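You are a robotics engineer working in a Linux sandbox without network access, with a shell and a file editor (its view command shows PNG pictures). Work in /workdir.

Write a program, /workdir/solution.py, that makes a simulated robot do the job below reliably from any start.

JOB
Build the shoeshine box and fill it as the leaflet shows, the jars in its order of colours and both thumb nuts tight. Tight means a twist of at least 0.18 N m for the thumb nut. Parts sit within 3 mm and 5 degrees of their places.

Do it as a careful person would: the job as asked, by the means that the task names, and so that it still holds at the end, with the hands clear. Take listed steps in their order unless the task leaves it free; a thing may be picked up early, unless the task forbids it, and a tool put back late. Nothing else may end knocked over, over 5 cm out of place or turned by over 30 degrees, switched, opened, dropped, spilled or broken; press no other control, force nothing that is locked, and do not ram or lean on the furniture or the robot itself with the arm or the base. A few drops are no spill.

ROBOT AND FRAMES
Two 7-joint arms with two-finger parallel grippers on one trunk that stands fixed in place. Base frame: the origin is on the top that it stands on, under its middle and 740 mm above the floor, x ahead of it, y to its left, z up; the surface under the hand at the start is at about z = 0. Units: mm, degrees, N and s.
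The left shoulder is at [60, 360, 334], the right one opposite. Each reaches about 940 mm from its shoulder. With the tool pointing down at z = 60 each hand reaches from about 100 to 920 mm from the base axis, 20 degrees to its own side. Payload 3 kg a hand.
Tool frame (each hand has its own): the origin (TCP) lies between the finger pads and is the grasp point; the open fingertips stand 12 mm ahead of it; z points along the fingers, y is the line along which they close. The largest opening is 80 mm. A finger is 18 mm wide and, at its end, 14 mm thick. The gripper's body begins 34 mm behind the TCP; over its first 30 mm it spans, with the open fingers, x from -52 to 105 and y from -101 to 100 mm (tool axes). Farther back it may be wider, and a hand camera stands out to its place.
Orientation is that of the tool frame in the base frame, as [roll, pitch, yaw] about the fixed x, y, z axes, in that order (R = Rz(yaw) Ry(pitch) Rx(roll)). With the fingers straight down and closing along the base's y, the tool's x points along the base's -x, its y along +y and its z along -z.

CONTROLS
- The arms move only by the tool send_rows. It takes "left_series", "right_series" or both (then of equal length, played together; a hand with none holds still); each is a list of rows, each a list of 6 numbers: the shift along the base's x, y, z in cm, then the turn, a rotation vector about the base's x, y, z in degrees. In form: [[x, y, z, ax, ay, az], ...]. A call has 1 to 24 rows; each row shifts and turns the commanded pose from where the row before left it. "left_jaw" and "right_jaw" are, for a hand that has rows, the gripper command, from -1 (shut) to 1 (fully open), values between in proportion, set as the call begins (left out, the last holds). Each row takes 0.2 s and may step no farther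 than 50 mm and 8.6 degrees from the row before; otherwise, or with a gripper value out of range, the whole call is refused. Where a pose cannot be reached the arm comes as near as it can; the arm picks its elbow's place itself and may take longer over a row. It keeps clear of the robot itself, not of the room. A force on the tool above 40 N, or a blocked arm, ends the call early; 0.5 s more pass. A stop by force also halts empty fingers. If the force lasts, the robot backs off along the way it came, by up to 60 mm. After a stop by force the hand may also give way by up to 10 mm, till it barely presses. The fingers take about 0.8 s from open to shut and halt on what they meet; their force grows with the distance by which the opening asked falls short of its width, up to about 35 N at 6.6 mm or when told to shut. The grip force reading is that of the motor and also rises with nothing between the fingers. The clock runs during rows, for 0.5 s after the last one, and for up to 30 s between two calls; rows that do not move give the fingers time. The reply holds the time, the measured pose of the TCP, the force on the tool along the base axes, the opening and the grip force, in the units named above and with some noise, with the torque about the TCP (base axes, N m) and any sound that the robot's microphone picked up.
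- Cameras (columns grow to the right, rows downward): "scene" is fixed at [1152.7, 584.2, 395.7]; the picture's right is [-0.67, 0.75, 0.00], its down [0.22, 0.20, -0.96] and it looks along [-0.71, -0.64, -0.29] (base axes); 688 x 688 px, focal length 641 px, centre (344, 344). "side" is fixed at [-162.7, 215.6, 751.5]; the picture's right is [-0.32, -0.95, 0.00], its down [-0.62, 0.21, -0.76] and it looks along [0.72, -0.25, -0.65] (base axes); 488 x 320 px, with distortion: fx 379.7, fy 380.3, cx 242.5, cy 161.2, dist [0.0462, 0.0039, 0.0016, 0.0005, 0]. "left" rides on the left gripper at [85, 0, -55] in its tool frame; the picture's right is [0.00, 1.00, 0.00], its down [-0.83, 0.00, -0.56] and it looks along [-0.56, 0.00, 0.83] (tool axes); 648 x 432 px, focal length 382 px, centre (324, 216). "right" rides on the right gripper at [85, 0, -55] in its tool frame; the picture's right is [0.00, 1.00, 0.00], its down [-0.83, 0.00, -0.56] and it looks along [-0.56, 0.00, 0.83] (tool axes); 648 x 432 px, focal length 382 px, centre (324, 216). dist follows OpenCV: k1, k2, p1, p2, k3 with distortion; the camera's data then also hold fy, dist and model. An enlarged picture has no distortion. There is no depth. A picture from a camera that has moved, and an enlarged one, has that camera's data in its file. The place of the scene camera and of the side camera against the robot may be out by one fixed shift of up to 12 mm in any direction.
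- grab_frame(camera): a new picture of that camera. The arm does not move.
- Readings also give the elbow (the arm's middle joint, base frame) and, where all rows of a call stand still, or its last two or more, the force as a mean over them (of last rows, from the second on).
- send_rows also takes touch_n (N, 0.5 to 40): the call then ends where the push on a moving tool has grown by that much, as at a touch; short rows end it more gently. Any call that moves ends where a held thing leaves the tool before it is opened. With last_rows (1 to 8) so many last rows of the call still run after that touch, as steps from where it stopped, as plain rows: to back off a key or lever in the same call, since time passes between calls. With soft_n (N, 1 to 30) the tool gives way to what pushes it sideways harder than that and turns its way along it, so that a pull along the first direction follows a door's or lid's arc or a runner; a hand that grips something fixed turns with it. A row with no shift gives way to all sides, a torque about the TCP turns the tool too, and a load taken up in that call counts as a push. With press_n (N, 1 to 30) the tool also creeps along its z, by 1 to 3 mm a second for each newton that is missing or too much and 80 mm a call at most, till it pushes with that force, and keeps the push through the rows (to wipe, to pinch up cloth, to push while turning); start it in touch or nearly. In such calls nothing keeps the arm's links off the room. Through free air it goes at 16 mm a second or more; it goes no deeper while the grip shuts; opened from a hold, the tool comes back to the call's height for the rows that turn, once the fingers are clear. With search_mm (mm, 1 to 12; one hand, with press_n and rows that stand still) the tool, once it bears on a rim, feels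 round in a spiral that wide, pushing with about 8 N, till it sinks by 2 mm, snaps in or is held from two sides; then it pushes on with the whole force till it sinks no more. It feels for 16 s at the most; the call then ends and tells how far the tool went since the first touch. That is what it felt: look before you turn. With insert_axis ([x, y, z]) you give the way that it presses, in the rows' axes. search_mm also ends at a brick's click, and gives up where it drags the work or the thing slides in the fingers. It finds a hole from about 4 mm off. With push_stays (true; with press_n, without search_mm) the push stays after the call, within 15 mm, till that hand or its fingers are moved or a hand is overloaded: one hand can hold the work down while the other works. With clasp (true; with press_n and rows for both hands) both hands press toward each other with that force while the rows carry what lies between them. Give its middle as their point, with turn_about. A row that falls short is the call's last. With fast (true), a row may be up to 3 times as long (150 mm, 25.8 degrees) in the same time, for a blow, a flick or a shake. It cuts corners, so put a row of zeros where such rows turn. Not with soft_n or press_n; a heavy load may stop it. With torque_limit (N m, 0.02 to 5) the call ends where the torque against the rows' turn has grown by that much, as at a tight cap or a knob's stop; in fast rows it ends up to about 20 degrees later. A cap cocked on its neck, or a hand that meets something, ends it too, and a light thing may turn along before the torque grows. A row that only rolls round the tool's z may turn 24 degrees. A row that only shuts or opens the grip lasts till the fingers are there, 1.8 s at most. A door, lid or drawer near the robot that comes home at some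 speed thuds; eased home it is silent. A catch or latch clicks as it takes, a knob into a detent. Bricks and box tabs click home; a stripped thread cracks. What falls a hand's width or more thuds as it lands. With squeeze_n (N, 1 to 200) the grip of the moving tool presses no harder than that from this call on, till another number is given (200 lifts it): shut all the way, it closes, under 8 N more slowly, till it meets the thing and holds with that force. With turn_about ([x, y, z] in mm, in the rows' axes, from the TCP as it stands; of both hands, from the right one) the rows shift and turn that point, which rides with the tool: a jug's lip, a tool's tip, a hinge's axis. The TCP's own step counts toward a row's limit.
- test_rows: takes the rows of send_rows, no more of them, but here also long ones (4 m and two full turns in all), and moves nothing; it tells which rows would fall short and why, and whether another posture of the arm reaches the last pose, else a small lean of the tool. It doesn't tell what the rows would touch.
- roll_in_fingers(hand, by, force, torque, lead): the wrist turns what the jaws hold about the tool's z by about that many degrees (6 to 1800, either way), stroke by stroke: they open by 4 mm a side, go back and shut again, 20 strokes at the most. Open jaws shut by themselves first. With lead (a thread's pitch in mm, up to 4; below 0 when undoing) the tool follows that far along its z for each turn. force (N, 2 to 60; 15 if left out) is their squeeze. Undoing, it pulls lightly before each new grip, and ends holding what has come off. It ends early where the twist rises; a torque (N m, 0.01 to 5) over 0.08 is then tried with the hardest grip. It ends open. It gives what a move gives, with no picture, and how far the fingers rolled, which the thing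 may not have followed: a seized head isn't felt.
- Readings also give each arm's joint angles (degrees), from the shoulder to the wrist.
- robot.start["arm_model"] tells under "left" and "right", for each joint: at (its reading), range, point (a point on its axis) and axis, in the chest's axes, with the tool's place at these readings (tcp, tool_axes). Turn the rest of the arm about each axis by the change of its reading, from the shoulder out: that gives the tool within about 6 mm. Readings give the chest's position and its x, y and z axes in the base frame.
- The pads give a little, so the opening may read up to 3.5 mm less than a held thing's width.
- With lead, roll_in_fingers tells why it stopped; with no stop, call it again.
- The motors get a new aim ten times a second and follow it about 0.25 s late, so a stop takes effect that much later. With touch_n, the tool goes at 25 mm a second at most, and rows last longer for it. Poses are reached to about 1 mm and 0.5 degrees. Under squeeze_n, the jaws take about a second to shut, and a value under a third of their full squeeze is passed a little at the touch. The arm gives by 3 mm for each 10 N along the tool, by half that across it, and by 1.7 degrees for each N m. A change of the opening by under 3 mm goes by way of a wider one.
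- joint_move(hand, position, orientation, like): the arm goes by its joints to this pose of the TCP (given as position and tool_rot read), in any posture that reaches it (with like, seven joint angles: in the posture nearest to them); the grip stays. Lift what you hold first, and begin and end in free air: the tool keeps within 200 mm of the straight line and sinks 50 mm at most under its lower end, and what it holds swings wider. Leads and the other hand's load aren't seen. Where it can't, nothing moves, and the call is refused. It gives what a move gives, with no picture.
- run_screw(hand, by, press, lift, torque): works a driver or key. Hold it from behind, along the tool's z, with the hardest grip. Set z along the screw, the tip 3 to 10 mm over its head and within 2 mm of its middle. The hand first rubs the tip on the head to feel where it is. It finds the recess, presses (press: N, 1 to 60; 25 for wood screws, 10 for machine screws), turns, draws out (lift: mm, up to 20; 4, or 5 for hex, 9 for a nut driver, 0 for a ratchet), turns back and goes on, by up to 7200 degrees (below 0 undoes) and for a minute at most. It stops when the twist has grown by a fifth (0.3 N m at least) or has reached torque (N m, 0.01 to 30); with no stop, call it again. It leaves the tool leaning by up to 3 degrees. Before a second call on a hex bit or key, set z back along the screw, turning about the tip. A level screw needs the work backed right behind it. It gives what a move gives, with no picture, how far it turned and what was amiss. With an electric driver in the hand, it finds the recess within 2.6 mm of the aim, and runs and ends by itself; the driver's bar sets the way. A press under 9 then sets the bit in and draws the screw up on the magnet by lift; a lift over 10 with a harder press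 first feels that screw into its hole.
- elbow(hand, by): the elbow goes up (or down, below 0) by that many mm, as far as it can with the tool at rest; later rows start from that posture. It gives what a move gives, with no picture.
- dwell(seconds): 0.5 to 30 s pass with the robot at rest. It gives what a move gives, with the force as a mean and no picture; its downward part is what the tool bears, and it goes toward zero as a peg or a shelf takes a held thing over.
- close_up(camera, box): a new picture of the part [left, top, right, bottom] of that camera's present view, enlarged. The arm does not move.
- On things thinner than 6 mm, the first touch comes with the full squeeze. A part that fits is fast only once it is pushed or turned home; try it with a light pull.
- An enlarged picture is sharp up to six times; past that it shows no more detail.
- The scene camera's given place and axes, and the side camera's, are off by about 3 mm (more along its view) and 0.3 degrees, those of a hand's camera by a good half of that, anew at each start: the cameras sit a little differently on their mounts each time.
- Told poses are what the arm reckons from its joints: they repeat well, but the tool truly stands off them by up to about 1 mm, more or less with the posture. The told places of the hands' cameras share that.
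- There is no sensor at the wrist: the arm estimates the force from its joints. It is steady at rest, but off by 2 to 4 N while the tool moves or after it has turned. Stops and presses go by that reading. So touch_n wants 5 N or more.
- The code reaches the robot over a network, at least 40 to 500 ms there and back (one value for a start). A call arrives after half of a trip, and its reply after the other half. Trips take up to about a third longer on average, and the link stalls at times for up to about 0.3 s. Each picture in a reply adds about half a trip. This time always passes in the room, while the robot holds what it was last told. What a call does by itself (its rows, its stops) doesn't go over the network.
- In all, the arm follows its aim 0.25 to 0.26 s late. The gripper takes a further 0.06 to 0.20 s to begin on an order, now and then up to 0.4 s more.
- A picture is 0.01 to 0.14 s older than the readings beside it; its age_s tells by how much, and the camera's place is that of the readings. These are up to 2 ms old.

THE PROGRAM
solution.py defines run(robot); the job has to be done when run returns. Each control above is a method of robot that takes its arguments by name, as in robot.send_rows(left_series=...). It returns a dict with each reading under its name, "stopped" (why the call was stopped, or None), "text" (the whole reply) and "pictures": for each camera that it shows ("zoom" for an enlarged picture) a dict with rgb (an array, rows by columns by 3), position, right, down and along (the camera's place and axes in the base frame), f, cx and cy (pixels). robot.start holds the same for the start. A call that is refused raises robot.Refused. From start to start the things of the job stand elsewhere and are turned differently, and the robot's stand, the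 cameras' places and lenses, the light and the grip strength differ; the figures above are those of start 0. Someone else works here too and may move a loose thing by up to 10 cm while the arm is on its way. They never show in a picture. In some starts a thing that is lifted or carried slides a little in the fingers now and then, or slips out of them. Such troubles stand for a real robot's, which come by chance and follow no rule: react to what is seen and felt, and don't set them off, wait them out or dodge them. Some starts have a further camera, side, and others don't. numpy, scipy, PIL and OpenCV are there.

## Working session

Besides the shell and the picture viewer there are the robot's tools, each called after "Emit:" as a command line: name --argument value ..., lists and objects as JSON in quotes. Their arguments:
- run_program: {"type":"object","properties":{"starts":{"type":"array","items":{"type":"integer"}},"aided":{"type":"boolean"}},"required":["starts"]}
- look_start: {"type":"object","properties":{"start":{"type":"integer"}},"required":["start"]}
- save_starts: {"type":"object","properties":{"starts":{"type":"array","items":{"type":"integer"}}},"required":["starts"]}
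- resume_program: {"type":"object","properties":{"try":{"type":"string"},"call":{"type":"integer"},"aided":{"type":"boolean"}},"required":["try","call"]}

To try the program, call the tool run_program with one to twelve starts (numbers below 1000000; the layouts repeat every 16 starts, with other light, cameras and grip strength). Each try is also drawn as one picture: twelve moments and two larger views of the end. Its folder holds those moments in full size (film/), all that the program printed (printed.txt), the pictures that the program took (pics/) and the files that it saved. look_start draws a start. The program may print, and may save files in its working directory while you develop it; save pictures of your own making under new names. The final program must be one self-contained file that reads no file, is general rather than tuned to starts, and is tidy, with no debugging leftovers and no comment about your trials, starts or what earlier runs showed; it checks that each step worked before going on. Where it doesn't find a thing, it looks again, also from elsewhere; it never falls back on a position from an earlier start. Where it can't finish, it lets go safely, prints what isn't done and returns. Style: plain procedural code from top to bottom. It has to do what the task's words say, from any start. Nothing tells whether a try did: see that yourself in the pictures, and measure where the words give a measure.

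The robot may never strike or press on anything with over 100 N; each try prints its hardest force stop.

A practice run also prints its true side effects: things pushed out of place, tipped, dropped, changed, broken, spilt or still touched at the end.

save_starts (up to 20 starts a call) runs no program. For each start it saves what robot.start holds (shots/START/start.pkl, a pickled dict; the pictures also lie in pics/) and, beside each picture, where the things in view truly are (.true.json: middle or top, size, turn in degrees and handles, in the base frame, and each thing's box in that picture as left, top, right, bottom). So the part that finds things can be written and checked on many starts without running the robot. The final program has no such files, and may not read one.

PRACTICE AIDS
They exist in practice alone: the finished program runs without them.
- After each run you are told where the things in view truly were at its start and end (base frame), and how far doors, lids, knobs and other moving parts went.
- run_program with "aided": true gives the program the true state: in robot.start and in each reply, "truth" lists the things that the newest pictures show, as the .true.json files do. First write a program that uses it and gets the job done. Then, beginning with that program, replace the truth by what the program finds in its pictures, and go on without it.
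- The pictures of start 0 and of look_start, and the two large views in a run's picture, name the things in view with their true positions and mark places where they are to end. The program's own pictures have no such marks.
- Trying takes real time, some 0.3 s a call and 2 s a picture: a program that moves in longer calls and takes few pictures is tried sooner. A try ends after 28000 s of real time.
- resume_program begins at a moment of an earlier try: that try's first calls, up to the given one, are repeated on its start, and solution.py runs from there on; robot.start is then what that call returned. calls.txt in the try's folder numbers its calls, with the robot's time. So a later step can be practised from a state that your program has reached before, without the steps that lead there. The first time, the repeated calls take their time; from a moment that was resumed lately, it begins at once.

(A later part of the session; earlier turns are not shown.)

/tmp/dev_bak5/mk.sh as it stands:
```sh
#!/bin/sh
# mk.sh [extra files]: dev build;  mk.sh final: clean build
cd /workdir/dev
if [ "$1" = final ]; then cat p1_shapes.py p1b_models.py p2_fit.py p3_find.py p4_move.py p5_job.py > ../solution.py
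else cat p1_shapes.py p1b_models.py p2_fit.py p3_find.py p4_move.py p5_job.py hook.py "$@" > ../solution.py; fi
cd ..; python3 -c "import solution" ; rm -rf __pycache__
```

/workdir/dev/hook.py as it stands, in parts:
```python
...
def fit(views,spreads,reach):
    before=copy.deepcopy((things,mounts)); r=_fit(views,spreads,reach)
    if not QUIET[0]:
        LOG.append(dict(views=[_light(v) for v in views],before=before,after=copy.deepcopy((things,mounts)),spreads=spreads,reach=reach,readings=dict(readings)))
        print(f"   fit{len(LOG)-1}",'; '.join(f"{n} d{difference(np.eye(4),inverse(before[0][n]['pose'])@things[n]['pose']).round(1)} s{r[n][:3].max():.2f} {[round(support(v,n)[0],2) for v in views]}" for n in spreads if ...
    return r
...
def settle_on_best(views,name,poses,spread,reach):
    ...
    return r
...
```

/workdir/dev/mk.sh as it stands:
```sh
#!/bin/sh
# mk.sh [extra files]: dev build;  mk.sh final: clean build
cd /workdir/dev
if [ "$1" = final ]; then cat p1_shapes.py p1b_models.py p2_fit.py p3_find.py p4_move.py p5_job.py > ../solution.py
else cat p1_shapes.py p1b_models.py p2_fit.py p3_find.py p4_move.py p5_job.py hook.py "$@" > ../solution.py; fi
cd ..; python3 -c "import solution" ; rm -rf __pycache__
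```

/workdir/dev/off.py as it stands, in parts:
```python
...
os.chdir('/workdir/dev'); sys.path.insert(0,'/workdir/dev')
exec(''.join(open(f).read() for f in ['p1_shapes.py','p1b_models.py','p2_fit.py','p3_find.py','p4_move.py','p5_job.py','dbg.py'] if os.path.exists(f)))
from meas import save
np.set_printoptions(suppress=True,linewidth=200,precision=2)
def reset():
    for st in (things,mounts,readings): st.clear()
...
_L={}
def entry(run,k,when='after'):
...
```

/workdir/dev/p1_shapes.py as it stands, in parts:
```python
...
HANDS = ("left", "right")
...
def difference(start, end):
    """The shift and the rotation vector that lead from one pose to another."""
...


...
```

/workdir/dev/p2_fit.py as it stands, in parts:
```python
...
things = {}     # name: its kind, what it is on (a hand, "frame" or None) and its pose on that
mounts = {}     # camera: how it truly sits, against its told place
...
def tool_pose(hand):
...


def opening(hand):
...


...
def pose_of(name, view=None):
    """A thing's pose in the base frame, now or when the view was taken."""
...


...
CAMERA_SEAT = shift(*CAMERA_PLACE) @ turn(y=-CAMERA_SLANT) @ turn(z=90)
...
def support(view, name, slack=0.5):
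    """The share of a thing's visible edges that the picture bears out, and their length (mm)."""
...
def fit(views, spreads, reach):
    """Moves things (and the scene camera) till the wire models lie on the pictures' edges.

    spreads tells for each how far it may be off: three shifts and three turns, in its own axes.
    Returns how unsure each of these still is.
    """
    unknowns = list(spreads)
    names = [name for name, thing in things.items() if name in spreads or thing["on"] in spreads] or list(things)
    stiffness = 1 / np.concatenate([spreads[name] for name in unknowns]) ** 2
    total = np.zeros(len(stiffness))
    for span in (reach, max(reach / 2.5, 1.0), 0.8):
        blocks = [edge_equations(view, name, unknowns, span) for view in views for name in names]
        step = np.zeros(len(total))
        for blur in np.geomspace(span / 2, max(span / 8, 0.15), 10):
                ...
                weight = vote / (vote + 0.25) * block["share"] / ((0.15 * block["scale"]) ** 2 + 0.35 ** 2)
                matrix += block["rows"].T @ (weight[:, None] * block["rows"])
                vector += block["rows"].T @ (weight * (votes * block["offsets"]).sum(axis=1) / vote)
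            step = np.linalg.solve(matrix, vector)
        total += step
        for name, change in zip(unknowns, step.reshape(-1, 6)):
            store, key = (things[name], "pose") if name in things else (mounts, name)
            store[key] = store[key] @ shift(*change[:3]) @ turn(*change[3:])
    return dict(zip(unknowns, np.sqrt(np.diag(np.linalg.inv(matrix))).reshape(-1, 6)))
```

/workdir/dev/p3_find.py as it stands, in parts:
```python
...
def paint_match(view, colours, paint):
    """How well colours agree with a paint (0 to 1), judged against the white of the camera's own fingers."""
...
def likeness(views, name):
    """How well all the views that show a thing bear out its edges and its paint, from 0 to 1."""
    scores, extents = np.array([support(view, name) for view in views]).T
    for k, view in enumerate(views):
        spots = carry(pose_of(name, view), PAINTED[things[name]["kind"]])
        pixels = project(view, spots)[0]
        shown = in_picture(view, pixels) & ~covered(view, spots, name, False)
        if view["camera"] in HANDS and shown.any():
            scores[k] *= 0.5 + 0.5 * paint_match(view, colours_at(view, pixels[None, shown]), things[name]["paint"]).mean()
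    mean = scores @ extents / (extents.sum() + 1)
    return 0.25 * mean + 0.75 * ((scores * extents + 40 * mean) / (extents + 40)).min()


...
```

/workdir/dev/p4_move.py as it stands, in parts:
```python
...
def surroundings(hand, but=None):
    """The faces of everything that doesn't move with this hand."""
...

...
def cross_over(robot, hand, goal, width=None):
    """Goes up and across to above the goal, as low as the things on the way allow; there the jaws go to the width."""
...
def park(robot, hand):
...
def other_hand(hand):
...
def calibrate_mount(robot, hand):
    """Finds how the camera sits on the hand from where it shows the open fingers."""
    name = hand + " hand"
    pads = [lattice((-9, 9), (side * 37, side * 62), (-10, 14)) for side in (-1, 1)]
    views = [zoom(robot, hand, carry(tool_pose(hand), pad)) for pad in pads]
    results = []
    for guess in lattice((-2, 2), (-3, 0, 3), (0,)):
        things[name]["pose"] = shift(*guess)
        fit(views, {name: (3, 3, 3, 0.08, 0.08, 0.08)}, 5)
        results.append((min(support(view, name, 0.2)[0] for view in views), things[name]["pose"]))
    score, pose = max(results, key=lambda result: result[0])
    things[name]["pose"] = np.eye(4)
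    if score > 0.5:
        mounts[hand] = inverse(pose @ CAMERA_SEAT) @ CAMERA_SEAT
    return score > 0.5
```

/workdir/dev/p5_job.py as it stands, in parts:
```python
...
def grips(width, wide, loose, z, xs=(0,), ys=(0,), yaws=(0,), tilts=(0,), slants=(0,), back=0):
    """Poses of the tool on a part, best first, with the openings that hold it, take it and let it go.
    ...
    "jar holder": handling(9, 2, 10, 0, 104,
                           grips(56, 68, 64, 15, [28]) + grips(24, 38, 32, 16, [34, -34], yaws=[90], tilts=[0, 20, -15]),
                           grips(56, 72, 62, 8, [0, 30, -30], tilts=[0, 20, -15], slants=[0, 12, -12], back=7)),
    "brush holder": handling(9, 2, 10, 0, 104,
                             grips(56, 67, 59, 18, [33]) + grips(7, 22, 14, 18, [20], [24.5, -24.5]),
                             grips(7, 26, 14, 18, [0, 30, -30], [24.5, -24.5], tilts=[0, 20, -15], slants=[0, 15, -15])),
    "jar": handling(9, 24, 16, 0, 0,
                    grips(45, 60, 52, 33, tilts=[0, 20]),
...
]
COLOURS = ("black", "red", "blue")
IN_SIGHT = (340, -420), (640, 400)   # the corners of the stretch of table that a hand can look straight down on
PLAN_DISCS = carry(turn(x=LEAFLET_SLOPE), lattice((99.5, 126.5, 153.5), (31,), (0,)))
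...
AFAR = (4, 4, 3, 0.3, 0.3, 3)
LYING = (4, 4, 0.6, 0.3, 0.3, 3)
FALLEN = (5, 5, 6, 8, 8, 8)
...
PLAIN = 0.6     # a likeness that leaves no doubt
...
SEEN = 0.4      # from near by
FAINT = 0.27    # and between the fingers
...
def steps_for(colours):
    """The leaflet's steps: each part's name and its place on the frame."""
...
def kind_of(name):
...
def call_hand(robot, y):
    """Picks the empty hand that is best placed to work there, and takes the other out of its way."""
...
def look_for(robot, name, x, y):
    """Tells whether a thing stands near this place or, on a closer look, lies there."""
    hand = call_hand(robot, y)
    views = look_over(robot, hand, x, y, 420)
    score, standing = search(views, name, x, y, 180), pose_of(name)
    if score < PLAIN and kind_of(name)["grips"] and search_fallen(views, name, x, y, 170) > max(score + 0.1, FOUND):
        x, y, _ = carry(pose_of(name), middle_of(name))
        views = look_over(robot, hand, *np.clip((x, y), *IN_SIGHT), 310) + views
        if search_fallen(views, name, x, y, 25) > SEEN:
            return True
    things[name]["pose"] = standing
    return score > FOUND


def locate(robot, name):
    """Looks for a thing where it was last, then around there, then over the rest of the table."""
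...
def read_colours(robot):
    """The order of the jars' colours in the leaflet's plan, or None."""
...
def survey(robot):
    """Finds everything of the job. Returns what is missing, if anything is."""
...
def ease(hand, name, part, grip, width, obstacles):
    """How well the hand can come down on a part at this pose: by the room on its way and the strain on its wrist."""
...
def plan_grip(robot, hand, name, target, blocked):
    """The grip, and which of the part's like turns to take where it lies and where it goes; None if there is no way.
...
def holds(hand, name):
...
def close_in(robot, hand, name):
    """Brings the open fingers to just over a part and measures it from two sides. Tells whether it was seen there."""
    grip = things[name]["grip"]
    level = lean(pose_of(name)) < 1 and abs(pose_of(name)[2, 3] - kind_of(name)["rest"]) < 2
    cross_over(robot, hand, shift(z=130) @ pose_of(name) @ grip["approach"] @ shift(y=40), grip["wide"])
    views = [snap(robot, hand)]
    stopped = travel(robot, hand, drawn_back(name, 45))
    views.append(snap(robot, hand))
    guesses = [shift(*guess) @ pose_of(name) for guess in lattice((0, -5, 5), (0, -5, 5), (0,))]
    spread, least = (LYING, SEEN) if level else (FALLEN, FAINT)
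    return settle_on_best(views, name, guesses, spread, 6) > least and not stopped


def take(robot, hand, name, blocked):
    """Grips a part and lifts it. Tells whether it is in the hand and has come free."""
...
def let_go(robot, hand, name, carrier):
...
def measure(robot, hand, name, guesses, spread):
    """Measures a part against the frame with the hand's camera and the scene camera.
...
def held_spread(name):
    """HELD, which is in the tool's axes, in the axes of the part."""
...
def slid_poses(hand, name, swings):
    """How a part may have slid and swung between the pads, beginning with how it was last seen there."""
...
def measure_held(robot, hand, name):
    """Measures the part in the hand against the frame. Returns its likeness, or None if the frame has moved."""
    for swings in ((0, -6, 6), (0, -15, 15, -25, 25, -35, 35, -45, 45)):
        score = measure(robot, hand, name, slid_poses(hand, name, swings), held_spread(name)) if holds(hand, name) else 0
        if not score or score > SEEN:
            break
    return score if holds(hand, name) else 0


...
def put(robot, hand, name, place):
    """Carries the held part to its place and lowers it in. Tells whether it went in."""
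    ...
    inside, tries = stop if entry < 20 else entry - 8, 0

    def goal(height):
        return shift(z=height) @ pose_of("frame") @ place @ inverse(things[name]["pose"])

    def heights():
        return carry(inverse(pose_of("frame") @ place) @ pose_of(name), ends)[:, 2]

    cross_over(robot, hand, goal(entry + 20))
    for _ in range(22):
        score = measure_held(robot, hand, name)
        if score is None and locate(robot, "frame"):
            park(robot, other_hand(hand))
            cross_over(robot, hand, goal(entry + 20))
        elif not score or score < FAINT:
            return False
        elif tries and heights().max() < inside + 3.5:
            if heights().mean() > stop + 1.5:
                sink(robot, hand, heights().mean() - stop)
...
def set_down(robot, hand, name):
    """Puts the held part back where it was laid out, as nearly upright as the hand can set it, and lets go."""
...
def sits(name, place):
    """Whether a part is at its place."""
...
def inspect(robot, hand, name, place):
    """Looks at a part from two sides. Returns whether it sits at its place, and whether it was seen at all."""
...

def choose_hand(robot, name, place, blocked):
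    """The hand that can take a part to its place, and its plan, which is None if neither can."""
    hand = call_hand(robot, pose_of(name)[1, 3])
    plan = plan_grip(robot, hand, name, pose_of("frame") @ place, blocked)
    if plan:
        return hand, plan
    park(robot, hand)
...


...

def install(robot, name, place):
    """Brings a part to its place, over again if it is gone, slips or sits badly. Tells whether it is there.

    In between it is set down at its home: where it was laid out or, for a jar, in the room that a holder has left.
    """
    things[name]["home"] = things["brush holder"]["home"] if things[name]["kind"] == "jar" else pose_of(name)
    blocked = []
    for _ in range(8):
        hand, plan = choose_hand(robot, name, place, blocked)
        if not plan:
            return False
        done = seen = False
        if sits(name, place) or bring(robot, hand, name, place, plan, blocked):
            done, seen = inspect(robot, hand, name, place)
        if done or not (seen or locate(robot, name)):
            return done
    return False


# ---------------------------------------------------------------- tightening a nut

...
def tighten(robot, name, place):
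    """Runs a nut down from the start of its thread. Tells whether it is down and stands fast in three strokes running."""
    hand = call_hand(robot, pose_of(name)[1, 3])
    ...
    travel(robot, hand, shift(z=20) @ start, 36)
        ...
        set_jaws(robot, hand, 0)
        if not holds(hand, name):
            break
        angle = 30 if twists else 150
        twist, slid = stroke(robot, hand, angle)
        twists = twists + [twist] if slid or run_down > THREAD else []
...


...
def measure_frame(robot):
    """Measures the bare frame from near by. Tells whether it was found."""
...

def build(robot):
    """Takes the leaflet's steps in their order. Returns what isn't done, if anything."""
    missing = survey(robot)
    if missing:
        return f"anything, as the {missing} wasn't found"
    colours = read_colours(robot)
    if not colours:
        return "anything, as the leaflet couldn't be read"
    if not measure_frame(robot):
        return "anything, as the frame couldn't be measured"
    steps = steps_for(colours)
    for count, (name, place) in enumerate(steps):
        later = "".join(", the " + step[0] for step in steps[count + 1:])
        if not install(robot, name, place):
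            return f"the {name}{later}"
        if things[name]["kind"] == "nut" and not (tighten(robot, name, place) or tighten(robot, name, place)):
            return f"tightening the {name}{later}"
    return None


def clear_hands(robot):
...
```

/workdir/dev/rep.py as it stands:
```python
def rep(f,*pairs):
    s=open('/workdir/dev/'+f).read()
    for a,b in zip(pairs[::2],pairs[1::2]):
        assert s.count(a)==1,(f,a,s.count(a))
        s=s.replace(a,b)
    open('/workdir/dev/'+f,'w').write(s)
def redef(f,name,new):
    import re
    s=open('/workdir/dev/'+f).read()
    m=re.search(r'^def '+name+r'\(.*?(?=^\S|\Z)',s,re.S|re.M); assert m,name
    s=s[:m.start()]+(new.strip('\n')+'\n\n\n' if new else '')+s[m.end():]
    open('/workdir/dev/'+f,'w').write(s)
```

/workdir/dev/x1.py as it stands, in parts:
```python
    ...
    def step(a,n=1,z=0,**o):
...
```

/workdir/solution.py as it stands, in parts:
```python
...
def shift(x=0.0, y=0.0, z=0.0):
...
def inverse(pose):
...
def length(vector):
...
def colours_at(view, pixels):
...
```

```bash
cd /workdir/dev; export OMP_NUM_THREADS=1 OPENBLAS_NUM_THREADS=1; ls ../runs | grep 029; for s in 4 5 6 7; do echo S$s; grep -B1 'locate(.*nut' ../runs/029_start$s/trace.txt | grep best | sed 's/ d\[.*\] at/ at/' | cut -c1-100 | head -4; done; cat > t_z.py <<'E'
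exec(open('off.py').read())
for d in sorted(sum([glob.glob(f'../runs/{r}') for r in sys.argv[1:]],[])):
    run=d[8:]; entry(run,0); out=[]
    for k,e in enumerate(_L[run]['log']):
        if e.get('spread')==AFAR and e['name']!='leaflet':
            V,e=entry(run,k); n=e['name']; L=likeness(V,n)
            if L<.5: continue
            z0=pose_of(n)[2,3]; fit(V,{n:(4,4,12,.3,.3,3)},3); z1=pose_of(n)[2,3]
            if abs(z1-kind_of(n)['rest'])>2: out.append(f"{k} {n.split()[-1]} {z0:.1f}>{z1:.1f}")
    print(run,'; '.join(out))
E
python3 t_z.py '029_start*' '028_start*' | cut -c1-700
```

```text
029_start5
029_start6
029_start7
029_start8
S4
S5
   best385 first nut on None L=0.43 at [ 626. -196.   12.] lean 82
   best388 second nut on None L=0.77 at [ 597. -301.    8.] lean 0
S6
   best283 first nut on None L=0.69 at [ 636. -290.   10.] lean 0
   best312 second nut on None L=0.93 at [ 482. -193.   16.] lean 69
S7
   best275 first nut on None L=0.90 at [ 616. -245.    6.] lean 0
   best277 first nut on None L=0.83 at [ 615. -244.    5.] lean 0
   best279 first nut on None L=0.82 at [ 616. -244.    3.] lean 0
   best281 first nut on None L=0.80 at [ 615. -244.    3.] lean 0grep: ../runs/029_start4/trace.txt: No such file or directory
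Traceback (most recent call last):
  File "/workdir/dev/t_z.py", line 5, in <module>
    if e.get('spread')==AFAR and e['name']!='leaflet':
       ^^^^^^^^^^^^^^^^^^^^^
ValueError: The truth value of an array with more than one element is ambiguous. Use a.any() or a.all()
```

```bash
cd /workdir/dev; export OMP_NUM_THREADS=1 OPENBLAS_NUM_THREADS=1; sed -i "s/e.get('spread')==AFAR/tuple(e.get('spread',()))==AFAR/" t_z.py; python3 t_z.py '029_start*' '028_start*' | cut -c1-700; cat > /tmp/t.py <<'E'
exec(open('/workdir/dev/off.py').read())
V,e=entry('029_start6',312); print([support(v,e['name']) for v in V])
import collections
R=collections.defaultdict(list)
for run in ('028_start61','028_start62'):
    entry(run,0)
    for k,e in enumerate(_L[run]['log']):
        if e.get('name','').split()[-1:] in (['nut'],['dauber'],['jar'],['brush']):
            V,e=entry(run,k); n=e['name']; R[(things[n]['kind'],things[n]['on'] in HANDS, things[n]['on']=='frame',len(V))].append(sum(support(v,n)[1] for v in V))
for k in sorted(R): print(k,round(min(R[k])),round(np.median(R[k])))
E
python3 /tmp/t.py
```

```text
028_start56 10 bar 19.1>19.1; 11 footrest 14.8>14.9; 12 nut 10.8>11.2; 13 nut 10.7>11.1; 14 panel 11.6>12.4; 15 panel 13.2>14.6
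028_start61 
028_start62 6 dauber 11.0>11.5; 7 dauber 7.9>6.9; 10 bar 19.5>19.5; 11 footrest 16.0>16.1; 12 nut 12.5>12.8; 13 nut 12.7>13.3; 14 panel 12.8>13.5; 15 panel 13.6>13.9; 112 brush 6.3>5.5
028_start63 12 nut 7.2>6.6; 13 nut 6.8>6.6; 17 panel 6.6>6.6
028_start64 3 jar 11.1>11.2; 14 panel 12.7>13.9; 16 panel 11.0>11.1
028_start65 
029_start5 11 footrest 14.5>14.6; 12 nut 11.6>12.0; 13 nut 11.3>11.7; 15 panel 12.2>12.6; 28 holder 12.6>12.7; 417 footrest 1.1>-0.1; 435 footrest 2.8>-2.5; 447 footrest 2.5>-2.5
029_start6 6 dauber 7.1>6.9; 7 dauber 6.4>6.1; 315 footrest 9.0>8.9
029_start7 6 dauber 7.4>6.9; 7 dauber 6.8>6.8; 125 brush 12.5>12.9; 275 nut 6.3>1.7; 277 nut 5.1>4.6; 279 nut 3.3>2.3; 281 nut 3.5>2.5; 283 nut 4.8>4.3; 285 nut 5.2>4.7; 287 nut 5.2>4.6; 304 nut 11.7>12.1
029_start8 
[(0.0, 0.0), (0.0, 0.0), (0.0, 0.0), (0.9749337287152936, 20.041674559990756)]
('brush', False, False, 1) 161 163
('brush', False, False, 2) 558 591
('brush', False, True, 2) 422 438
('brush', True, False, 2) 276 322
('dauber', False, False, 1) 234 236
('dauber', False, False, 2) 436 467
('dauber', False, True, 2) 315 373
('dauber', True, False, 2) 297 387
('jar', False, False, 1) 230 230
('jar', False, False, 2) 455 590
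('jar', False, True, 2) 360 421
('jar', True, False, 2) 254 433
('nut', False, False, 1) 100 137
('nut', False, False, 2) 314 326
('nut', False, True, 2) 323 329
('nut', True, False, 2) 224 240
```

```bash
cd /workdir/dev; export OMP_NUM_THREADS=1 OPENBLAS_NUM_THREADS=1; cat > /tmp/t.py <<'E'
exec(open('/workdir/dev/off.py').read())
import re
for d in sorted(sum([glob.glob(f'../runs/{r}_start*') for r in sys.argv[1:]],[])):
    run=d[8:]; out=[]
    if not os.path.exists(d+'/log.pkl'): continue
    entry(run,0)
    for l in open(d+'/trace.txt'):
        m=re.match(r'\s+best(\d+) .* L=([\d.]+)',l)
        if m and float(m[2])<=.4:
            k=int(m[1]); e=_L[run]['log'][k]
            if tuple(e['spread'])==LYING and len(e['views'])==2:
                V,e=entry(run,k,'before'); n=e['name']; p0=pose_of(n); s=settle_on_best(V,n,e['poses'],FALLEN,6)
                out.append(f"{k} {n.split()[-1]} {m[2]}>{s:.2f}"+(f" d{difference(p0,pose_of(n)).round(0)}" if s>.5 else ''))
    if out: print(run,'; '.join(out))
E
(python3 /tmp/t.py 029 024 > /tmp/a.txt & python3 /tmp/t.py 026 028 025 > /tmp/b.txt; wait); cat /tmp/a.txt /tmp/b.txt | sed 's/  */ /g' | cut -c1-600
```

```text
024_start51 163 panel 0.33>0.53 d[ 2. -1. 11. 2. -1. -0.]
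024_start52 38 holder 0.16>0.16
029_start6 26 holder 0.20>0.24
029_start7 73 jar 0.18>0.19; 276 nut 0.29>0.74 d[ 1. -0. -10. -1. -3. -6.]; 278 nut 0.27>0.55 d[ 0. -1. -9. 0. 0. 2.]; 286 nut 0.37>0.81 d[ 0. -1. -11. -2. -2. -1.]
029_start8 23 holder 0.24>0.24
025_start2 355 panel 0.32>0.41
025_start3 89 jar 0.15>0.16; 553 panel 0.16>0.21
028_start56 38 holder 0.19>0.19
028_start61 74 jar 0.18>0.18
028_start65 254 nut 0.18>0.19
```

```bash
cd /workdir/dev; export OMP_NUM_THREADS=1 OPENBLAS_NUM_THREADS=1; cp -r /workdir/dev /tmp/dev_bak6; cat > /tmp/e.py <<'E'
import sys; sys.path.insert(0,'/workdir/dev')
from rep import *
rep('p5_job.py','COLOURS = ("black", "red", "blue")\n','',
'''    spread, least = (LYING, SEEN) if level else (FALLEN, FAINT)
    return settle_on_best(views, name, guesses, spread, 6) > least and not stopped
''','''    if level and settle_on_best(views, name, guesses, LYING, 6) > SEEN:
        return not stopped
    return settle_on_best(views, name, guesses, FALLEN, 6) > (PLAIN if level else FAINT) and not stopped
''',
'''    cross_over(robot, hand, goal(entry + 20))
    for _ in range(22):
''','''    def cramped():
        part, grip = shift(z=entry) @ pose_of("frame") @ place, inverse(things[name]["pose"])
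        return np.isinf(ease(hand, name, part, grip, round(opening(hand)), surroundings(hand)))

    cross_over(robot, hand, goal(entry + 20))
    for _ in range(22):
''',
'''            return True
        elif length(difference(tool_pose(hand), goal(entry + 6))) > 5:
''','''            return True
        elif cramped():
            return False
        elif length(difference(tool_pose(hand), goal(entry + 6))) > 5:
''')
redef('p5_job.py','choose_hand','')
redef('p5_job.py','bring','''
def choose_hand(robot, hand, name, place, blocked):
    """This hand or else the other one, and its plan to take a part to its place, which is None if neither can."""
    plan = plan_grip(robot, hand, name, pose_of("frame") @ place, blocked)
    if plan:
        return hand, plan
    park(robot, hand)
    return other_hand(hand), plan_grip(robot, other_hand(hand), name, pose_of("frame") @ place, blocked)


def bring(robot, hand, name, place, plan, blocked):
    """Takes a part and puts it in its place, or else sets it down to be taken anew.

    Tells whether it may be in its place now, as also when it slipped out of the fingers right above it.
    """
    grip, here, there = plan
    things[name].update(grip=grip, pose=things[name]["pose"] @ here)
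    if not take(robot, hand, name, blocked):
        return False
    if there is not None and put(robot, hand, name, place @ there):
        let_go(robot, hand, name, "frame")
        return True
    if opening(hand) > 2:
        set_down(robot, hand, name)
    return length(difference(pose_of(name), pose_of("frame") @ place)[:2]) < 10
''')
redef('p5_job.py','install','''
def install(robot, name, place):
    """Brings a part to its place, over again if it is gone, slips or sits badly. Tells whether it is there.

    In between it is set down at its home: where it was laid out or, for a jar, in the room that a holder has left.
    """
    things[name]["home"] = things["brush holder"]["home"] if things[name]["kind"] == "jar" else pose_of(name)
    blocked = []
    for _ in range(8):
        hand, placed = call_hand(robot, pose_of(name)[1, 3]), sits(name, place)
        if not placed:
            hand, plan = choose_hand(robot, hand, name, place, blocked)
            if not plan:
                return False
            placed = bring(robot, hand, name, place, plan, blocked)
        done, seen = inspect(robot, hand, name, place) if placed else (False, False)
        if done or not (seen or locate(robot, name)):
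            return done
    return False
''')
redef('p5_job.py','build','''
def build(robot):
    """Takes the leaflet's steps in their order. Returns what isn't done, if anything."""
    missing = survey(robot)
    if missing:
        return f"the whole job, as the {missing} wasn't found"
    colours = read_colours(robot)
    if not colours:
        return "the whole job, as the leaflet couldn't be read"
    if not measure_frame(robot):
        return "the whole job, as the frame couldn't be measured"
    steps = steps_for(colours)
    for count, (name, place) in enumerate(steps):
        later = "the " + ", the ".join(step[0] for step in steps[count + 1:])
        if not install(robot, name, place):
            return f"fitting the {name}" + (f", {later}" if steps[count + 1:] else "")
        if things[name]["kind"] == "nut" and not (tighten(robot, name, place) or tighten(robot, name, place)):
            return f"tightening the {name} and fitting {later}"
    return None
''')
rep('p3_find.py','mean = scores @ extents / (extents.sum() + 1)\n    return 0.25 * mean + 0.75 * ((scores * extents + 40 * mean) / (extents + 40)).min()',
 'mean = scores @ extents / (extents.sum() + 1)\n    worst = ((scores * extents + 40 * mean) / (extents + 40)).min()\n    return (0.25 * mean + 0.75 * worst) * min(extents.sum() / 70, 1)',
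 '"""How well all the views that show a thing bear out its edges and its paint, from 0 to 1."""',
 '"""How well all the views that show a thing bear out its edges and its paint, from 0 to 1; low if little shows."""')
rep('p4_move.py','''        mounts[hand] = inverse(pose @ CAMERA_SEAT) @ CAMERA_SEAT
    return score > 0.5
''','''        mounts[hand] = inverse(pose @ CAMERA_SEAT) @ CAMERA_SEAT
''')
rep('p2_fit.py','''    return dict(zip(unknowns, np.sqrt(np.diag(np.linalg.inv(matrix))).reshape(-1, 6)))
''','','''    Returns how unsure each of these still is.
''','')
rep('hook.py',' s{r[n][:3].max():.2f}','')
rep('off.py','from meas import save\n','from meas import save\nCOLOURS=("black","red","blue")\n')
s=open('/workdir/dev/p5_job.py').read().rstrip('\n')+'\n'; open('/workdir/dev/p5_job.py','w').write(s)
E
python3 /tmp/e.py; ./mk.sh final; cd ..; python3 - <<'E'
import ast,re
s=open('solution.py').read(); t=ast.parse(s)
names=[n.name for n in t.body if isinstance(n,ast.FunctionDef)]+[x.id for n in t.body if isinstance(n,ast.Assign) for x in n.targets if isinstance(x,ast.Name)]
loads={n.id for n in ast.walk(t) if isinstance(n,ast.Name) and isinstance(n.ctx,ast.Load)}
print('unused',[n for n in names if n not in loads]); print('dups',{n for n in names if names.count(n)>1})
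for f in ast.walk(t):
    if isinstance(f,ast.FunctionDef):
        l={n.id for n in ast.walk(f) if isinstance(n,ast.Name) and isinstance(n.ctx,ast.Load)}
        u=[a.arg for a in f.args.args if a.arg not in l]+[n.id for n in ast.walk(f) if isinstance(n,ast.Name) and isinstance(n.ctx,ast.Store) and n.id not in l and n.id!='_']
        if u: print(f.name,u)
print([(i+1,len(l)) for i,l in enumerate(s.split('\n')) if len(l)>120], len(s.split('\n')), re.findall(r'\n\n\n\n+',s))
E
grep -n '^# ------' -B3 solution.py | grep -v '^[0-9]*-$' | head -40
```

```text
unused []
dups set()
[(568, 123), (805, 121), (809, 121), (1197, 121), (1366, 122)] 1444 []
15-HANDS = ("left", "right")
18:# ---------------------------------------------------------------- poses
--
56-    return np.degrees(np.arccos(np.clip(pose[2, 2], -1, 1)))
59:# ---------------------------------------------------------------- wire models
--
217-}
220:# ---------------------------------------------------------------- what is known
--
257-    things[name].update(pose=inverse(carrier_pose(carrier)) @ pose_of(name), on=carrier)
260:# ---------------------------------------------------------------- pictures
--
391-    return float(np.average(found, weights=edges["worth"])), float(edges["extent"].sum())
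394:# ---------------------------------------------------------------- fitting models to pictures
--
440-            store[key] = store[key] @ shift(*change[:3]) @ turn(*change[3:])
443:# ---------------------------------------------------------------- searching pictures
--
584-    return best
587:# ---------------------------------------------------------------- moving
--
725-    return HANDS[hand == "left"]
728:# ---------------------------------------------------------------- looking
--
772-        mounts[hand] = inverse(pose @ CAMERA_SEAT) @ CAMERA_SEAT
775:# ---------------------------------------------------------------- the kit
--
908-    return min((pose @ spin for spin in kind_of(name)["turns"]), key=lambda like: length(difference(other, like)[3:]))
911:# ---------------------------------------------------------------- finding things
--
1019-    return None
1022:# ---------------------------------------------------------------- taking a part
--
1144-    lift(robot, hand, 45, 15)
1147:# ---------------------------------------------------------------- putting a part in its place
--
1344-    return False
1347:# ---------------------------------------------------------------- tightening a nut
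--
1383-    return inspect(robot, hand, name, shift(z=-THREAD) @ place)[0] and tight
```

```bash
cd /workdir/dev; export OMP_NUM_THREADS=1 OPENBLAS_NUM_THREADS=1; cat > /tmp/e.py <<'E'
import sys; sys.path.insert(0,'/workdir/dev')
from rep import *
rep('p3_find.py','''            scores[k] *= 0.5 + 0.5 * paint_match(view, colours_at(view, pixels[None, shown]), things[name]["paint"]).mean()
''','''            colours = colours_at(view, pixels[None, shown])
            scores[k] *= 0.5 + 0.5 * paint_match(view, colours, things[name]["paint"]).mean()
''')
rep('p5_job.py','''grips(56, 68, 64, 15, [28]) + grips(24,''','''grips(56, 68, 64, 15, [28])
                           + grips(24,''',
'''[24.5, -24.5], tilts=[0, 20, -15], slants=[0, 15, -15])),''','''[24.5, -24.5], tilts=[0, 20, -15],
                                   slants=[0, 15, -15])),''',
'''        score = measure(robot, hand, name, slid_poses(hand, name, swings), held_spread(name)) if holds(hand, name) else 0
''','''        if not holds(hand, name):
            return 0
        score = measure(robot, hand, name, slid_poses(hand, name, swings), held_spread(name))
''','Tells whether it is down and stands fast in three strokes running.','Tells whether it is down and has twice withstood the twist.')
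E
python3 /tmp/e.py; ./mk.sh final; awk 'length>120' ../solution.py; ./mk.sh
```

```text
(no output)
```

Emit:
run_program --starts '[66,67,68,69,70,71]'

```text
start 66: the program ran to its end; ended at 1309 s after 721 calls; force stops 0; side effects: none; picture: runs/030_start66/film.png
truly, at the start (base frame, mm): shine box frame middle [500.0, -93.0, 81.0], turned 90.0 degrees; side panel middle [500.0, -403.0, 34.0], turned 90.0 degrees; end panel middle [412.0, -403.0, 70.0], turned 90.0 degrees; dauber middle [389.0, 262.0, 61.0], turned -86.0 degrees; side panel middle [456.0, -403.0, 34.0], turned 90.0 degrees; end panel middle [368.0, -403.0, 70.0], turned 90.0 degrees; dauber middle [385.0, 317.0, 61.0], turned -86.0 degrees; jar holder middle [644.0, 225.0, 17.0], turned 94.0 degrees; brush holder middle [559.0, 219.0, 17.0], turned 94.0 degrees; black shoe cream jar middle [476.0, 213.0, 33.0], turned -86.0 degrees; red shoe cream jar middle [470.0, 298.0, 33.0], turned -86.0 degrees; blue shoe cream jar middle [482.0, 128.0, 33.0], turned -86.0 degrees; buffing brush middle [397.0, 147.0, 29.0], turned 94.0 degrees; top bar middle [560.0, -403.0, 23.0], turned 90.0 degrees; footrest middle [637.0, -448.0, 28.0], turned 90.0 degrees; thumb nut middle [637.0, -341.0, 16.0], turned -90.0 degrees
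truly, at the end (base frame, mm): shine box frame middle [501.0, -93.0, 81.0], turned 89.0 degrees; side panel middle [576.0, -95.0, 39.0], turned 89.0 degrees; end panel middle [503.0, 36.0, 75.0], turned -1.0 degrees; dauber middle [465.0, -178.0, 66.0], turned 167.0 degrees; side panel middle [427.0, -93.0, 39.0], turned 90.0 degrees; end panel middle [500.0, -222.0, 75.0], turned -1.0 degrees; dauber middle [467.0, -9.0, 66.0], turned -132.0 degrees; jar holder middle [537.0, -94.0, 22.0], turned 89.0 degrees; brush holder middle [466.0, -93.0, 22.0], turned 89.0 degrees; black shoe cream jar middle [536.0, -162.0, 38.0], turned -98.0 degrees; red shoe cream jar middle [538.0, -95.0, 38.0], turned -38.0 degrees; blue shoe cream jar middle [538.0, -27.0, 38.0], turned -68.0 degrees; buffing brush middle [466.0, -94.0, 34.0], turned 89.0 degrees; top bar middle [502.0, -93.0, 142.0], turned 89.0 degrees; footrest middle [502.0, -94.0, 153.0], turned 90.0 degrees; thumb nut middle [500.0, -205.0, 155.0], turned -123.0 degrees
last: ['footrest']

start 67: the program ran to its end; ended at 1633 s after 783 calls; force stops 0; side effects: none; picture: runs/030_start67/film.png
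truly, at the start (base frame, mm): shine box frame middle [474.0, -86.0, 81.0], turned 85.0 degrees; side panel middle [500.0, -403.0, 34.0], turned 90.0 degrees; end panel middle [412.0, -403.0, 70.0], turned 90.0 degrees; dauber middle [385.0, 272.0, 61.0], turned -90.0 degrees; side panel middle [456.0, -403.0, 34.0], turned 90.0 degrees; end panel middle [368.0, -403.0, 70.0], turned 90.0 degrees; dauber middle [385.0, 327.0, 61.0], turned -90.0 degrees; jar holder middle [637.0, 217.0, 17.0], turned 90.0 degrees; brush holder middle [551.0, 217.0, 17.0], turned 90.0 degrees; black shoe cream jar middle [468.0, 217.0, 33.0], turned -90.0 degrees; red shoe cream jar middle [468.0, 302.0, 33.0], turned -90.0 degrees; blue shoe cream jar middle [468.0, 132.0, 33.0], turned -90.0 degrees; buffing brush middle [385.0, 157.0, 29.0], turned 90.0 degrees; top bar middle [560.0, -403.0, 23.0], turned 90.0 degrees; footrest middle [637.0, -448.0, 28.0], turned 90.0 degrees; thumb nut middle [637.0, -341.0, 16.0], turned -90.0 degrees
truly, at the end (base frame, mm): shine box frame middle [474.0, -86.0, 81.0], turned 84.0 degrees; side panel middle [549.0, -94.0, 39.0], turned 84.0 degrees; end panel middle [488.0, 42.0, 75.0], turned -6.0 degrees; dauber middle [448.0, 2.0, 66.0], turned -140.0 degrees; side panel middle [400.0, -79.0, 39.0], turned 84.0 degrees; end panel middle [462.0, -214.0, 75.0], turned -6.0 degrees; dauber middle [430.0, -167.0, 66.0], turned 159.0 degrees; jar holder middle [510.0, -90.0, 22.0], turned 84.0 degrees; brush holder middle [439.0, -83.0, 22.0], turned 84.0 degrees; black shoe cream jar middle [503.0, -158.0, 38.0], turned -107.0 degrees; red shoe cream jar middle [510.0, -90.0, 38.0], turned -33.0 degrees; blue shoe cream jar middle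 [517.0, -22.0, 38.0], turned -62.0 degrees; buffing brush middle [439.0, -82.0, 34.0], turned 84.0 degrees; top bar middle [474.0, -85.0, 142.0], turned 84.0 degrees; footrest middle [474.0, -86.0, 153.0], turned 84.0 degrees; thumb nut middle [463.0, -197.0, 155.0], turned -130.0 degrees
last: ['footrest'] #91 take(brush holder); #99 locate(brush holder); #317 sway end; #329 sway end; #364 sway end; #459 sway top

start 68: the program ran to its end; ended at 1708 s after 856 calls; force stops 0; side effects: none; picture: runs/030_start68/film.png
truly, at the start (base frame, mm): shine box frame middle [478.0, -88.0, 81.0], turned 90.0 degrees; side panel middle [500.0, -403.0, 34.0], turned 90.0 degrees; end panel middle [412.0, -403.0, 70.0], turned 90.0 degrees; dauber middle [385.0, 272.0, 61.0], turned -90.0 degrees; side panel middle [456.0, -403.0, 34.0], turned 90.0 degrees; end panel middle [368.0, -403.0, 70.0], turned 90.0 degrees; dauber middle [385.0, 327.0, 61.0], turned -90.0 degrees; jar holder middle [637.0, 217.0, 17.0], turned 90.0 degrees; brush holder middle [551.0, 217.0, 17.0], turned 90.0 degrees; black shoe cream jar middle [468.0, 217.0, 33.0], turned -90.0 degrees; red shoe cream jar middle [468.0, 302.0, 33.0], turned -90.0 degrees; blue shoe cream jar middle [468.0, 132.0, 33.0], turned -90.0 degrees; buffing brush middle [385.0, 157.0, 29.0], turned 90.0 degrees; top bar middle [560.0, -403.0, 23.0], turned 90.0 degrees; footrest middle [637.0, -448.0, 28.0], turned 90.0 degrees; thumb nut middle [637.0, -341.0, 16.0], turned -90.0 degrees
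truly, at the end (base frame, mm): shine box frame middle [478.0, -88.0, 81.0], turned 90.0 degrees; side panel middle [553.0, -88.0, 39.0], turned 90.0 degrees; end panel middle [478.0, 41.0, 75.0], turned 0.0 degrees; dauber middle [442.0, -4.0, 66.0], turned -135.0 degrees; side panel middle [403.0, -89.0, 39.0], turned 90.0 degrees; end panel middle [479.0, -217.0, 75.0], turned 0.0 degrees; dauber middle [443.0, -173.0, 66.0], turned 165.0 degrees; jar holder middle [514.0, -87.0, 22.0], turned 90.0 degrees; brush holder middle [442.0, -88.0, 22.0], turned 90.0 degrees; black shoe cream jar middle [513.0, -156.0, 38.0], turned -102.0 degrees; red shoe cream jar middle [514.0, -87.0, 38.0], turned -27.0 degrees; blue shoe cream jar middle [514.0, -19.0, 38.0], turned -73.0 degrees; buffing brush middle [442.0, -87.0, 34.0], turned 90.0 degrees; top bar middle [477.0, -88.0, 142.0], turned 90.0 degrees; footrest middle [477.0, -88.0, 153.0], turned 90.0 degrees; thumb nut middle [479.0, -200.0, 155.0], turned -119.0 degrees
last: ['footrest'] #302 sway end; #631 tighten(first nut)

start 69: the program ran to its end; ended at 1523 s after 791 calls; force stops 0; side effects: none; picture: runs/030_start69/film.png
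truly, at the start (base frame, mm): shine box frame middle [500.0, -93.0, 81.0], turned 90.0 degrees; side panel middle [500.0, -403.0, 34.0], turned 90.0 degrees; end panel middle [412.0, -403.0, 70.0], turned 90.0 degrees; dauber middle [385.0, 272.0, 61.0], turned -90.0 degrees; side panel middle [456.0, -403.0, 34.0], turned 90.0 degrees; end panel middle [368.0, -403.0, 70.0], turned 90.0 degrees; dauber middle [385.0, 327.0, 61.0], turned -90.0 degrees; jar holder middle [637.0, 217.0, 17.0], turned 90.0 degrees; brush holder middle [551.0, 217.0, 17.0], turned 90.0 degrees; black shoe cream jar middle [468.0, 217.0, 33.0], turned -90.0 degrees; red shoe cream jar middle [468.0, 302.0, 33.0], turned -90.0 degrees; blue shoe cream jar middle [468.0, 132.0, 33.0], turned -90.0 degrees; buffing brush middle [385.0, 157.0, 29.0], turned 90.0 degrees; top bar middle [560.0, -403.0, 23.0], turned 90.0 degrees; footrest middle [637.0, -448.0, 28.0], turned 90.0 degrees; thumb nut middle [637.0, -341.0, 16.0], turned -90.0 degrees
truly, at the end (base frame, mm): shine box frame middle [502.0, -93.0, 81.0], turned 89.0 degrees; side panel middle [577.0, -94.0, 39.0], turned 89.0 degrees; end panel middle [504.0, 36.0, 75.0], turned -1.0 degrees; dauber middle [468.0, -8.0, 66.0], turned -135.0 degrees; side panel middle [427.0, -92.0, 39.0], turned 89.0 degrees; end panel middle [500.0, -222.0, 75.0], turned -1.0 degrees; dauber middle [465.0, -178.0, 66.0], turned 163.0 degrees; jar holder middle [537.0, -93.0, 22.0], turned 89.0 degrees; brush holder middle [466.0, -92.0, 22.0], turned 89.0 degrees; black shoe cream jar middle [535.0, -162.0, 38.0], turned -102.0 degrees; red shoe cream jar middle [538.0, -94.0, 38.0], turned -33.0 degrees; blue shoe cream jar middle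 [538.0, -25.0, 38.0], turned -95.0 degrees; buffing brush middle [466.0, -92.0, 34.0], turned 89.0 degrees; top bar middle [501.0, -93.0, 142.0], turned 89.0 degrees; footrest middle [501.0, -93.0, 153.0], turned 89.0 degrees; thumb nut middle [500.0, -205.0, 155.0], turned -137.0 degrees
last: ['footrest'] #176 take(blue jar); #184 locate(blue jar); #195 LOST; #195 put(blue jar); #204 locate(blue jar); #346 sway end; #752 LOST; #754 take(footrest); #763 locate(footrest)

start 70: the program ran to its end; ended at 1347 s after 720 calls; force stops 0; side effects: none; picture: runs/030_start70/film.png
truly, at the start (base frame, mm): shine box frame middle [500.0, -93.0, 81.0], turned 90.0 degrees; side panel middle [500.0, -403.0, 34.0], turned 90.0 degrees; end panel middle [412.0, -403.0, 70.0], turned 90.0 degrees; dauber middle [379.0, 269.0, 61.0], turned -91.0 degrees; side panel middle [456.0, -403.0, 34.0], turned 90.0 degrees; end panel middle [368.0, -403.0, 70.0], turned 90.0 degrees; dauber middle [380.0, 324.0, 61.0], turned -91.0 degrees; jar holder middle [631.0, 212.0, 17.0], turned 89.0 degrees; brush holder middle [545.0, 213.0, 17.0], turned 89.0 degrees; black shoe cream jar middle [462.0, 214.0, 33.0], turned -91.0 degrees; red shoe cream jar middle [463.0, 299.0, 33.0], turned -91.0 degrees; blue shoe cream jar middle [461.0, 129.0, 33.0], turned -91.0 degrees; buffing brush middle [378.0, 154.0, 29.0], turned 89.0 degrees; top bar middle [560.0, -403.0, 23.0], turned 90.0 degrees; footrest middle [637.0, -448.0, 28.0], turned 90.0 degrees; thumb nut middle [637.0, -341.0, 16.0], turned -90.0 degrees
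truly, at the end (base frame, mm): shine box frame middle [501.0, -94.0, 81.0], turned 90.0 degrees; side panel middle [426.0, -94.0, 39.0], turned 90.0 degrees; end panel middle [502.0, 35.0, 75.0], turned 0.0 degrees; dauber middle [464.0, -179.0, 66.0], turned 164.0 degrees; side panel middle [576.0, -94.0, 39.0], turned 90.0 degrees; end panel middle [500.0, -223.0, 75.0], turned 0.0 degrees; dauber middle [465.0, -9.0, 66.0], turned -136.0 degrees; jar holder middle [536.0, -94.0, 22.0], turned 90.0 degrees; brush holder middle [464.0, -93.0, 22.0], turned 90.0 degrees; black shoe cream jar middle [536.0, -162.0, 38.0], turned -101.0 degrees; red shoe cream jar middle [537.0, -95.0, 38.0], turned -32.0 degrees; blue shoe cream jar middle [537.0, -26.0, 38.0], turned -91.0 degrees; buffing brush middle [465.0, -94.0, 34.0], turned 90.0 degrees; top bar middle [501.0, -94.0, 142.0], turned 90.0 degrees; footrest middle [501.0, -94.0, 153.0], turned 90.0 degrees; thumb nut middle [500.0, -206.0, 155.0], turned -134.0 degrees
last: ['footrest'] #414 sway top

start 71: the program ran to its end; ended at 1243 s after 695 calls; force stops 0; side effects: none; picture: runs/030_start71/film.png
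truly, at the start (base frame, mm): shine box frame middle [500.0, -93.0, 81.0], turned 90.0 degrees; side panel middle [500.0, -403.0, 34.0], turned 90.0 degrees; end panel middle [412.0, -403.0, 70.0], turned 90.0 degrees; dauber middle [375.0, 267.0, 61.0], turned -87.0 degrees; side panel middle [456.0, -403.0, 34.0], turned 90.0 degrees; end panel middle [368.0, -403.0, 70.0], turned 90.0 degrees; dauber middle [372.0, 322.0, 61.0], turned -87.0 degrees; jar holder middle [630.0, 225.0, 17.0], turned 93.0 degrees; brush holder middle [544.0, 221.0, 17.0], turned 93.0 degrees; black shoe cream jar middle [461.0, 217.0, 33.0], turned -87.0 degrees; red shoe cream jar middle [456.0, 302.0, 33.0], turned -87.0 degrees; blue shoe cream jar middle [465.0, 132.0, 33.0], turned -87.0 degrees; buffing brush middle [381.0, 153.0, 29.0], turned 93.0 degrees; top bar middle [560.0, -403.0, 23.0], turned 90.0 degrees; footrest middle [637.0, -448.0, 28.0], turned 90.0 degrees; thumb nut middle [637.0, -341.0, 16.0], turned -90.0 degrees
truly, at the end (base frame, mm): shine box frame middle [499.0, -93.0, 81.0], turned 91.0 degrees; side panel middle [574.0, -92.0, 39.0], turned 91.0 degrees; end panel middle [498.0, 36.0, 75.0], turned 1.0 degrees; dauber middle [463.0, -9.0, 66.0], turned -132.0 degrees; side panel middle [424.0, -95.0, 39.0], turned 91.0 degrees; end panel middle [501.0, -222.0, 75.0], turned 1.0 degrees; dauber middle [465.0, -179.0, 66.0], turned 168.0 degrees; jar holder middle [535.0, -93.0, 22.0], turned 91.0 degrees; brush holder middle [464.0, -94.0, 22.0], turned 91.0 degrees; black shoe cream jar middle [535.0, -162.0, 38.0], turned -97.0 degrees; red shoe cream jar middle [536.0, -94.0, 38.0], turned -26.0 degrees; blue shoe cream jar middle [535.0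, -25.0, 38.0], turned -98.0 degrees; buffing brush middle [465.0, -94.0, 34.0], turned 90.0 degrees; top bar middle [499.0, -93.0, 142.0], turned 91.0 degrees; footrest middle [637.0, -448.0, 28.0], turned 90.0 degrees; thumb nut middle [637.0, -341.0, 16.0], turned -90.0 degrees
last: ['first nut'] #118 take(black jar); #126 locate(black jar); #321 sway end; #333 sway end; #487 inspect(first nut)=(False, np.True_)[ 0.1 0.3 -3.6 -0. -0.6 150.3]; #516 inspect(first nut)=(False, np.True_)[ 0.2 0.3 -3.6 0. -0.5 149.6]; #546 inspect(first nut)=(False, np.True_)[ 0.2 0.2 -3.6 0.1 -0.5 149.6]; #576 inspect(first nut)=(False, np.True_)[ -0.2 0. -3.5 -0.1 -0.6 150. ]; #605 inspect(first nut)=(False,
```

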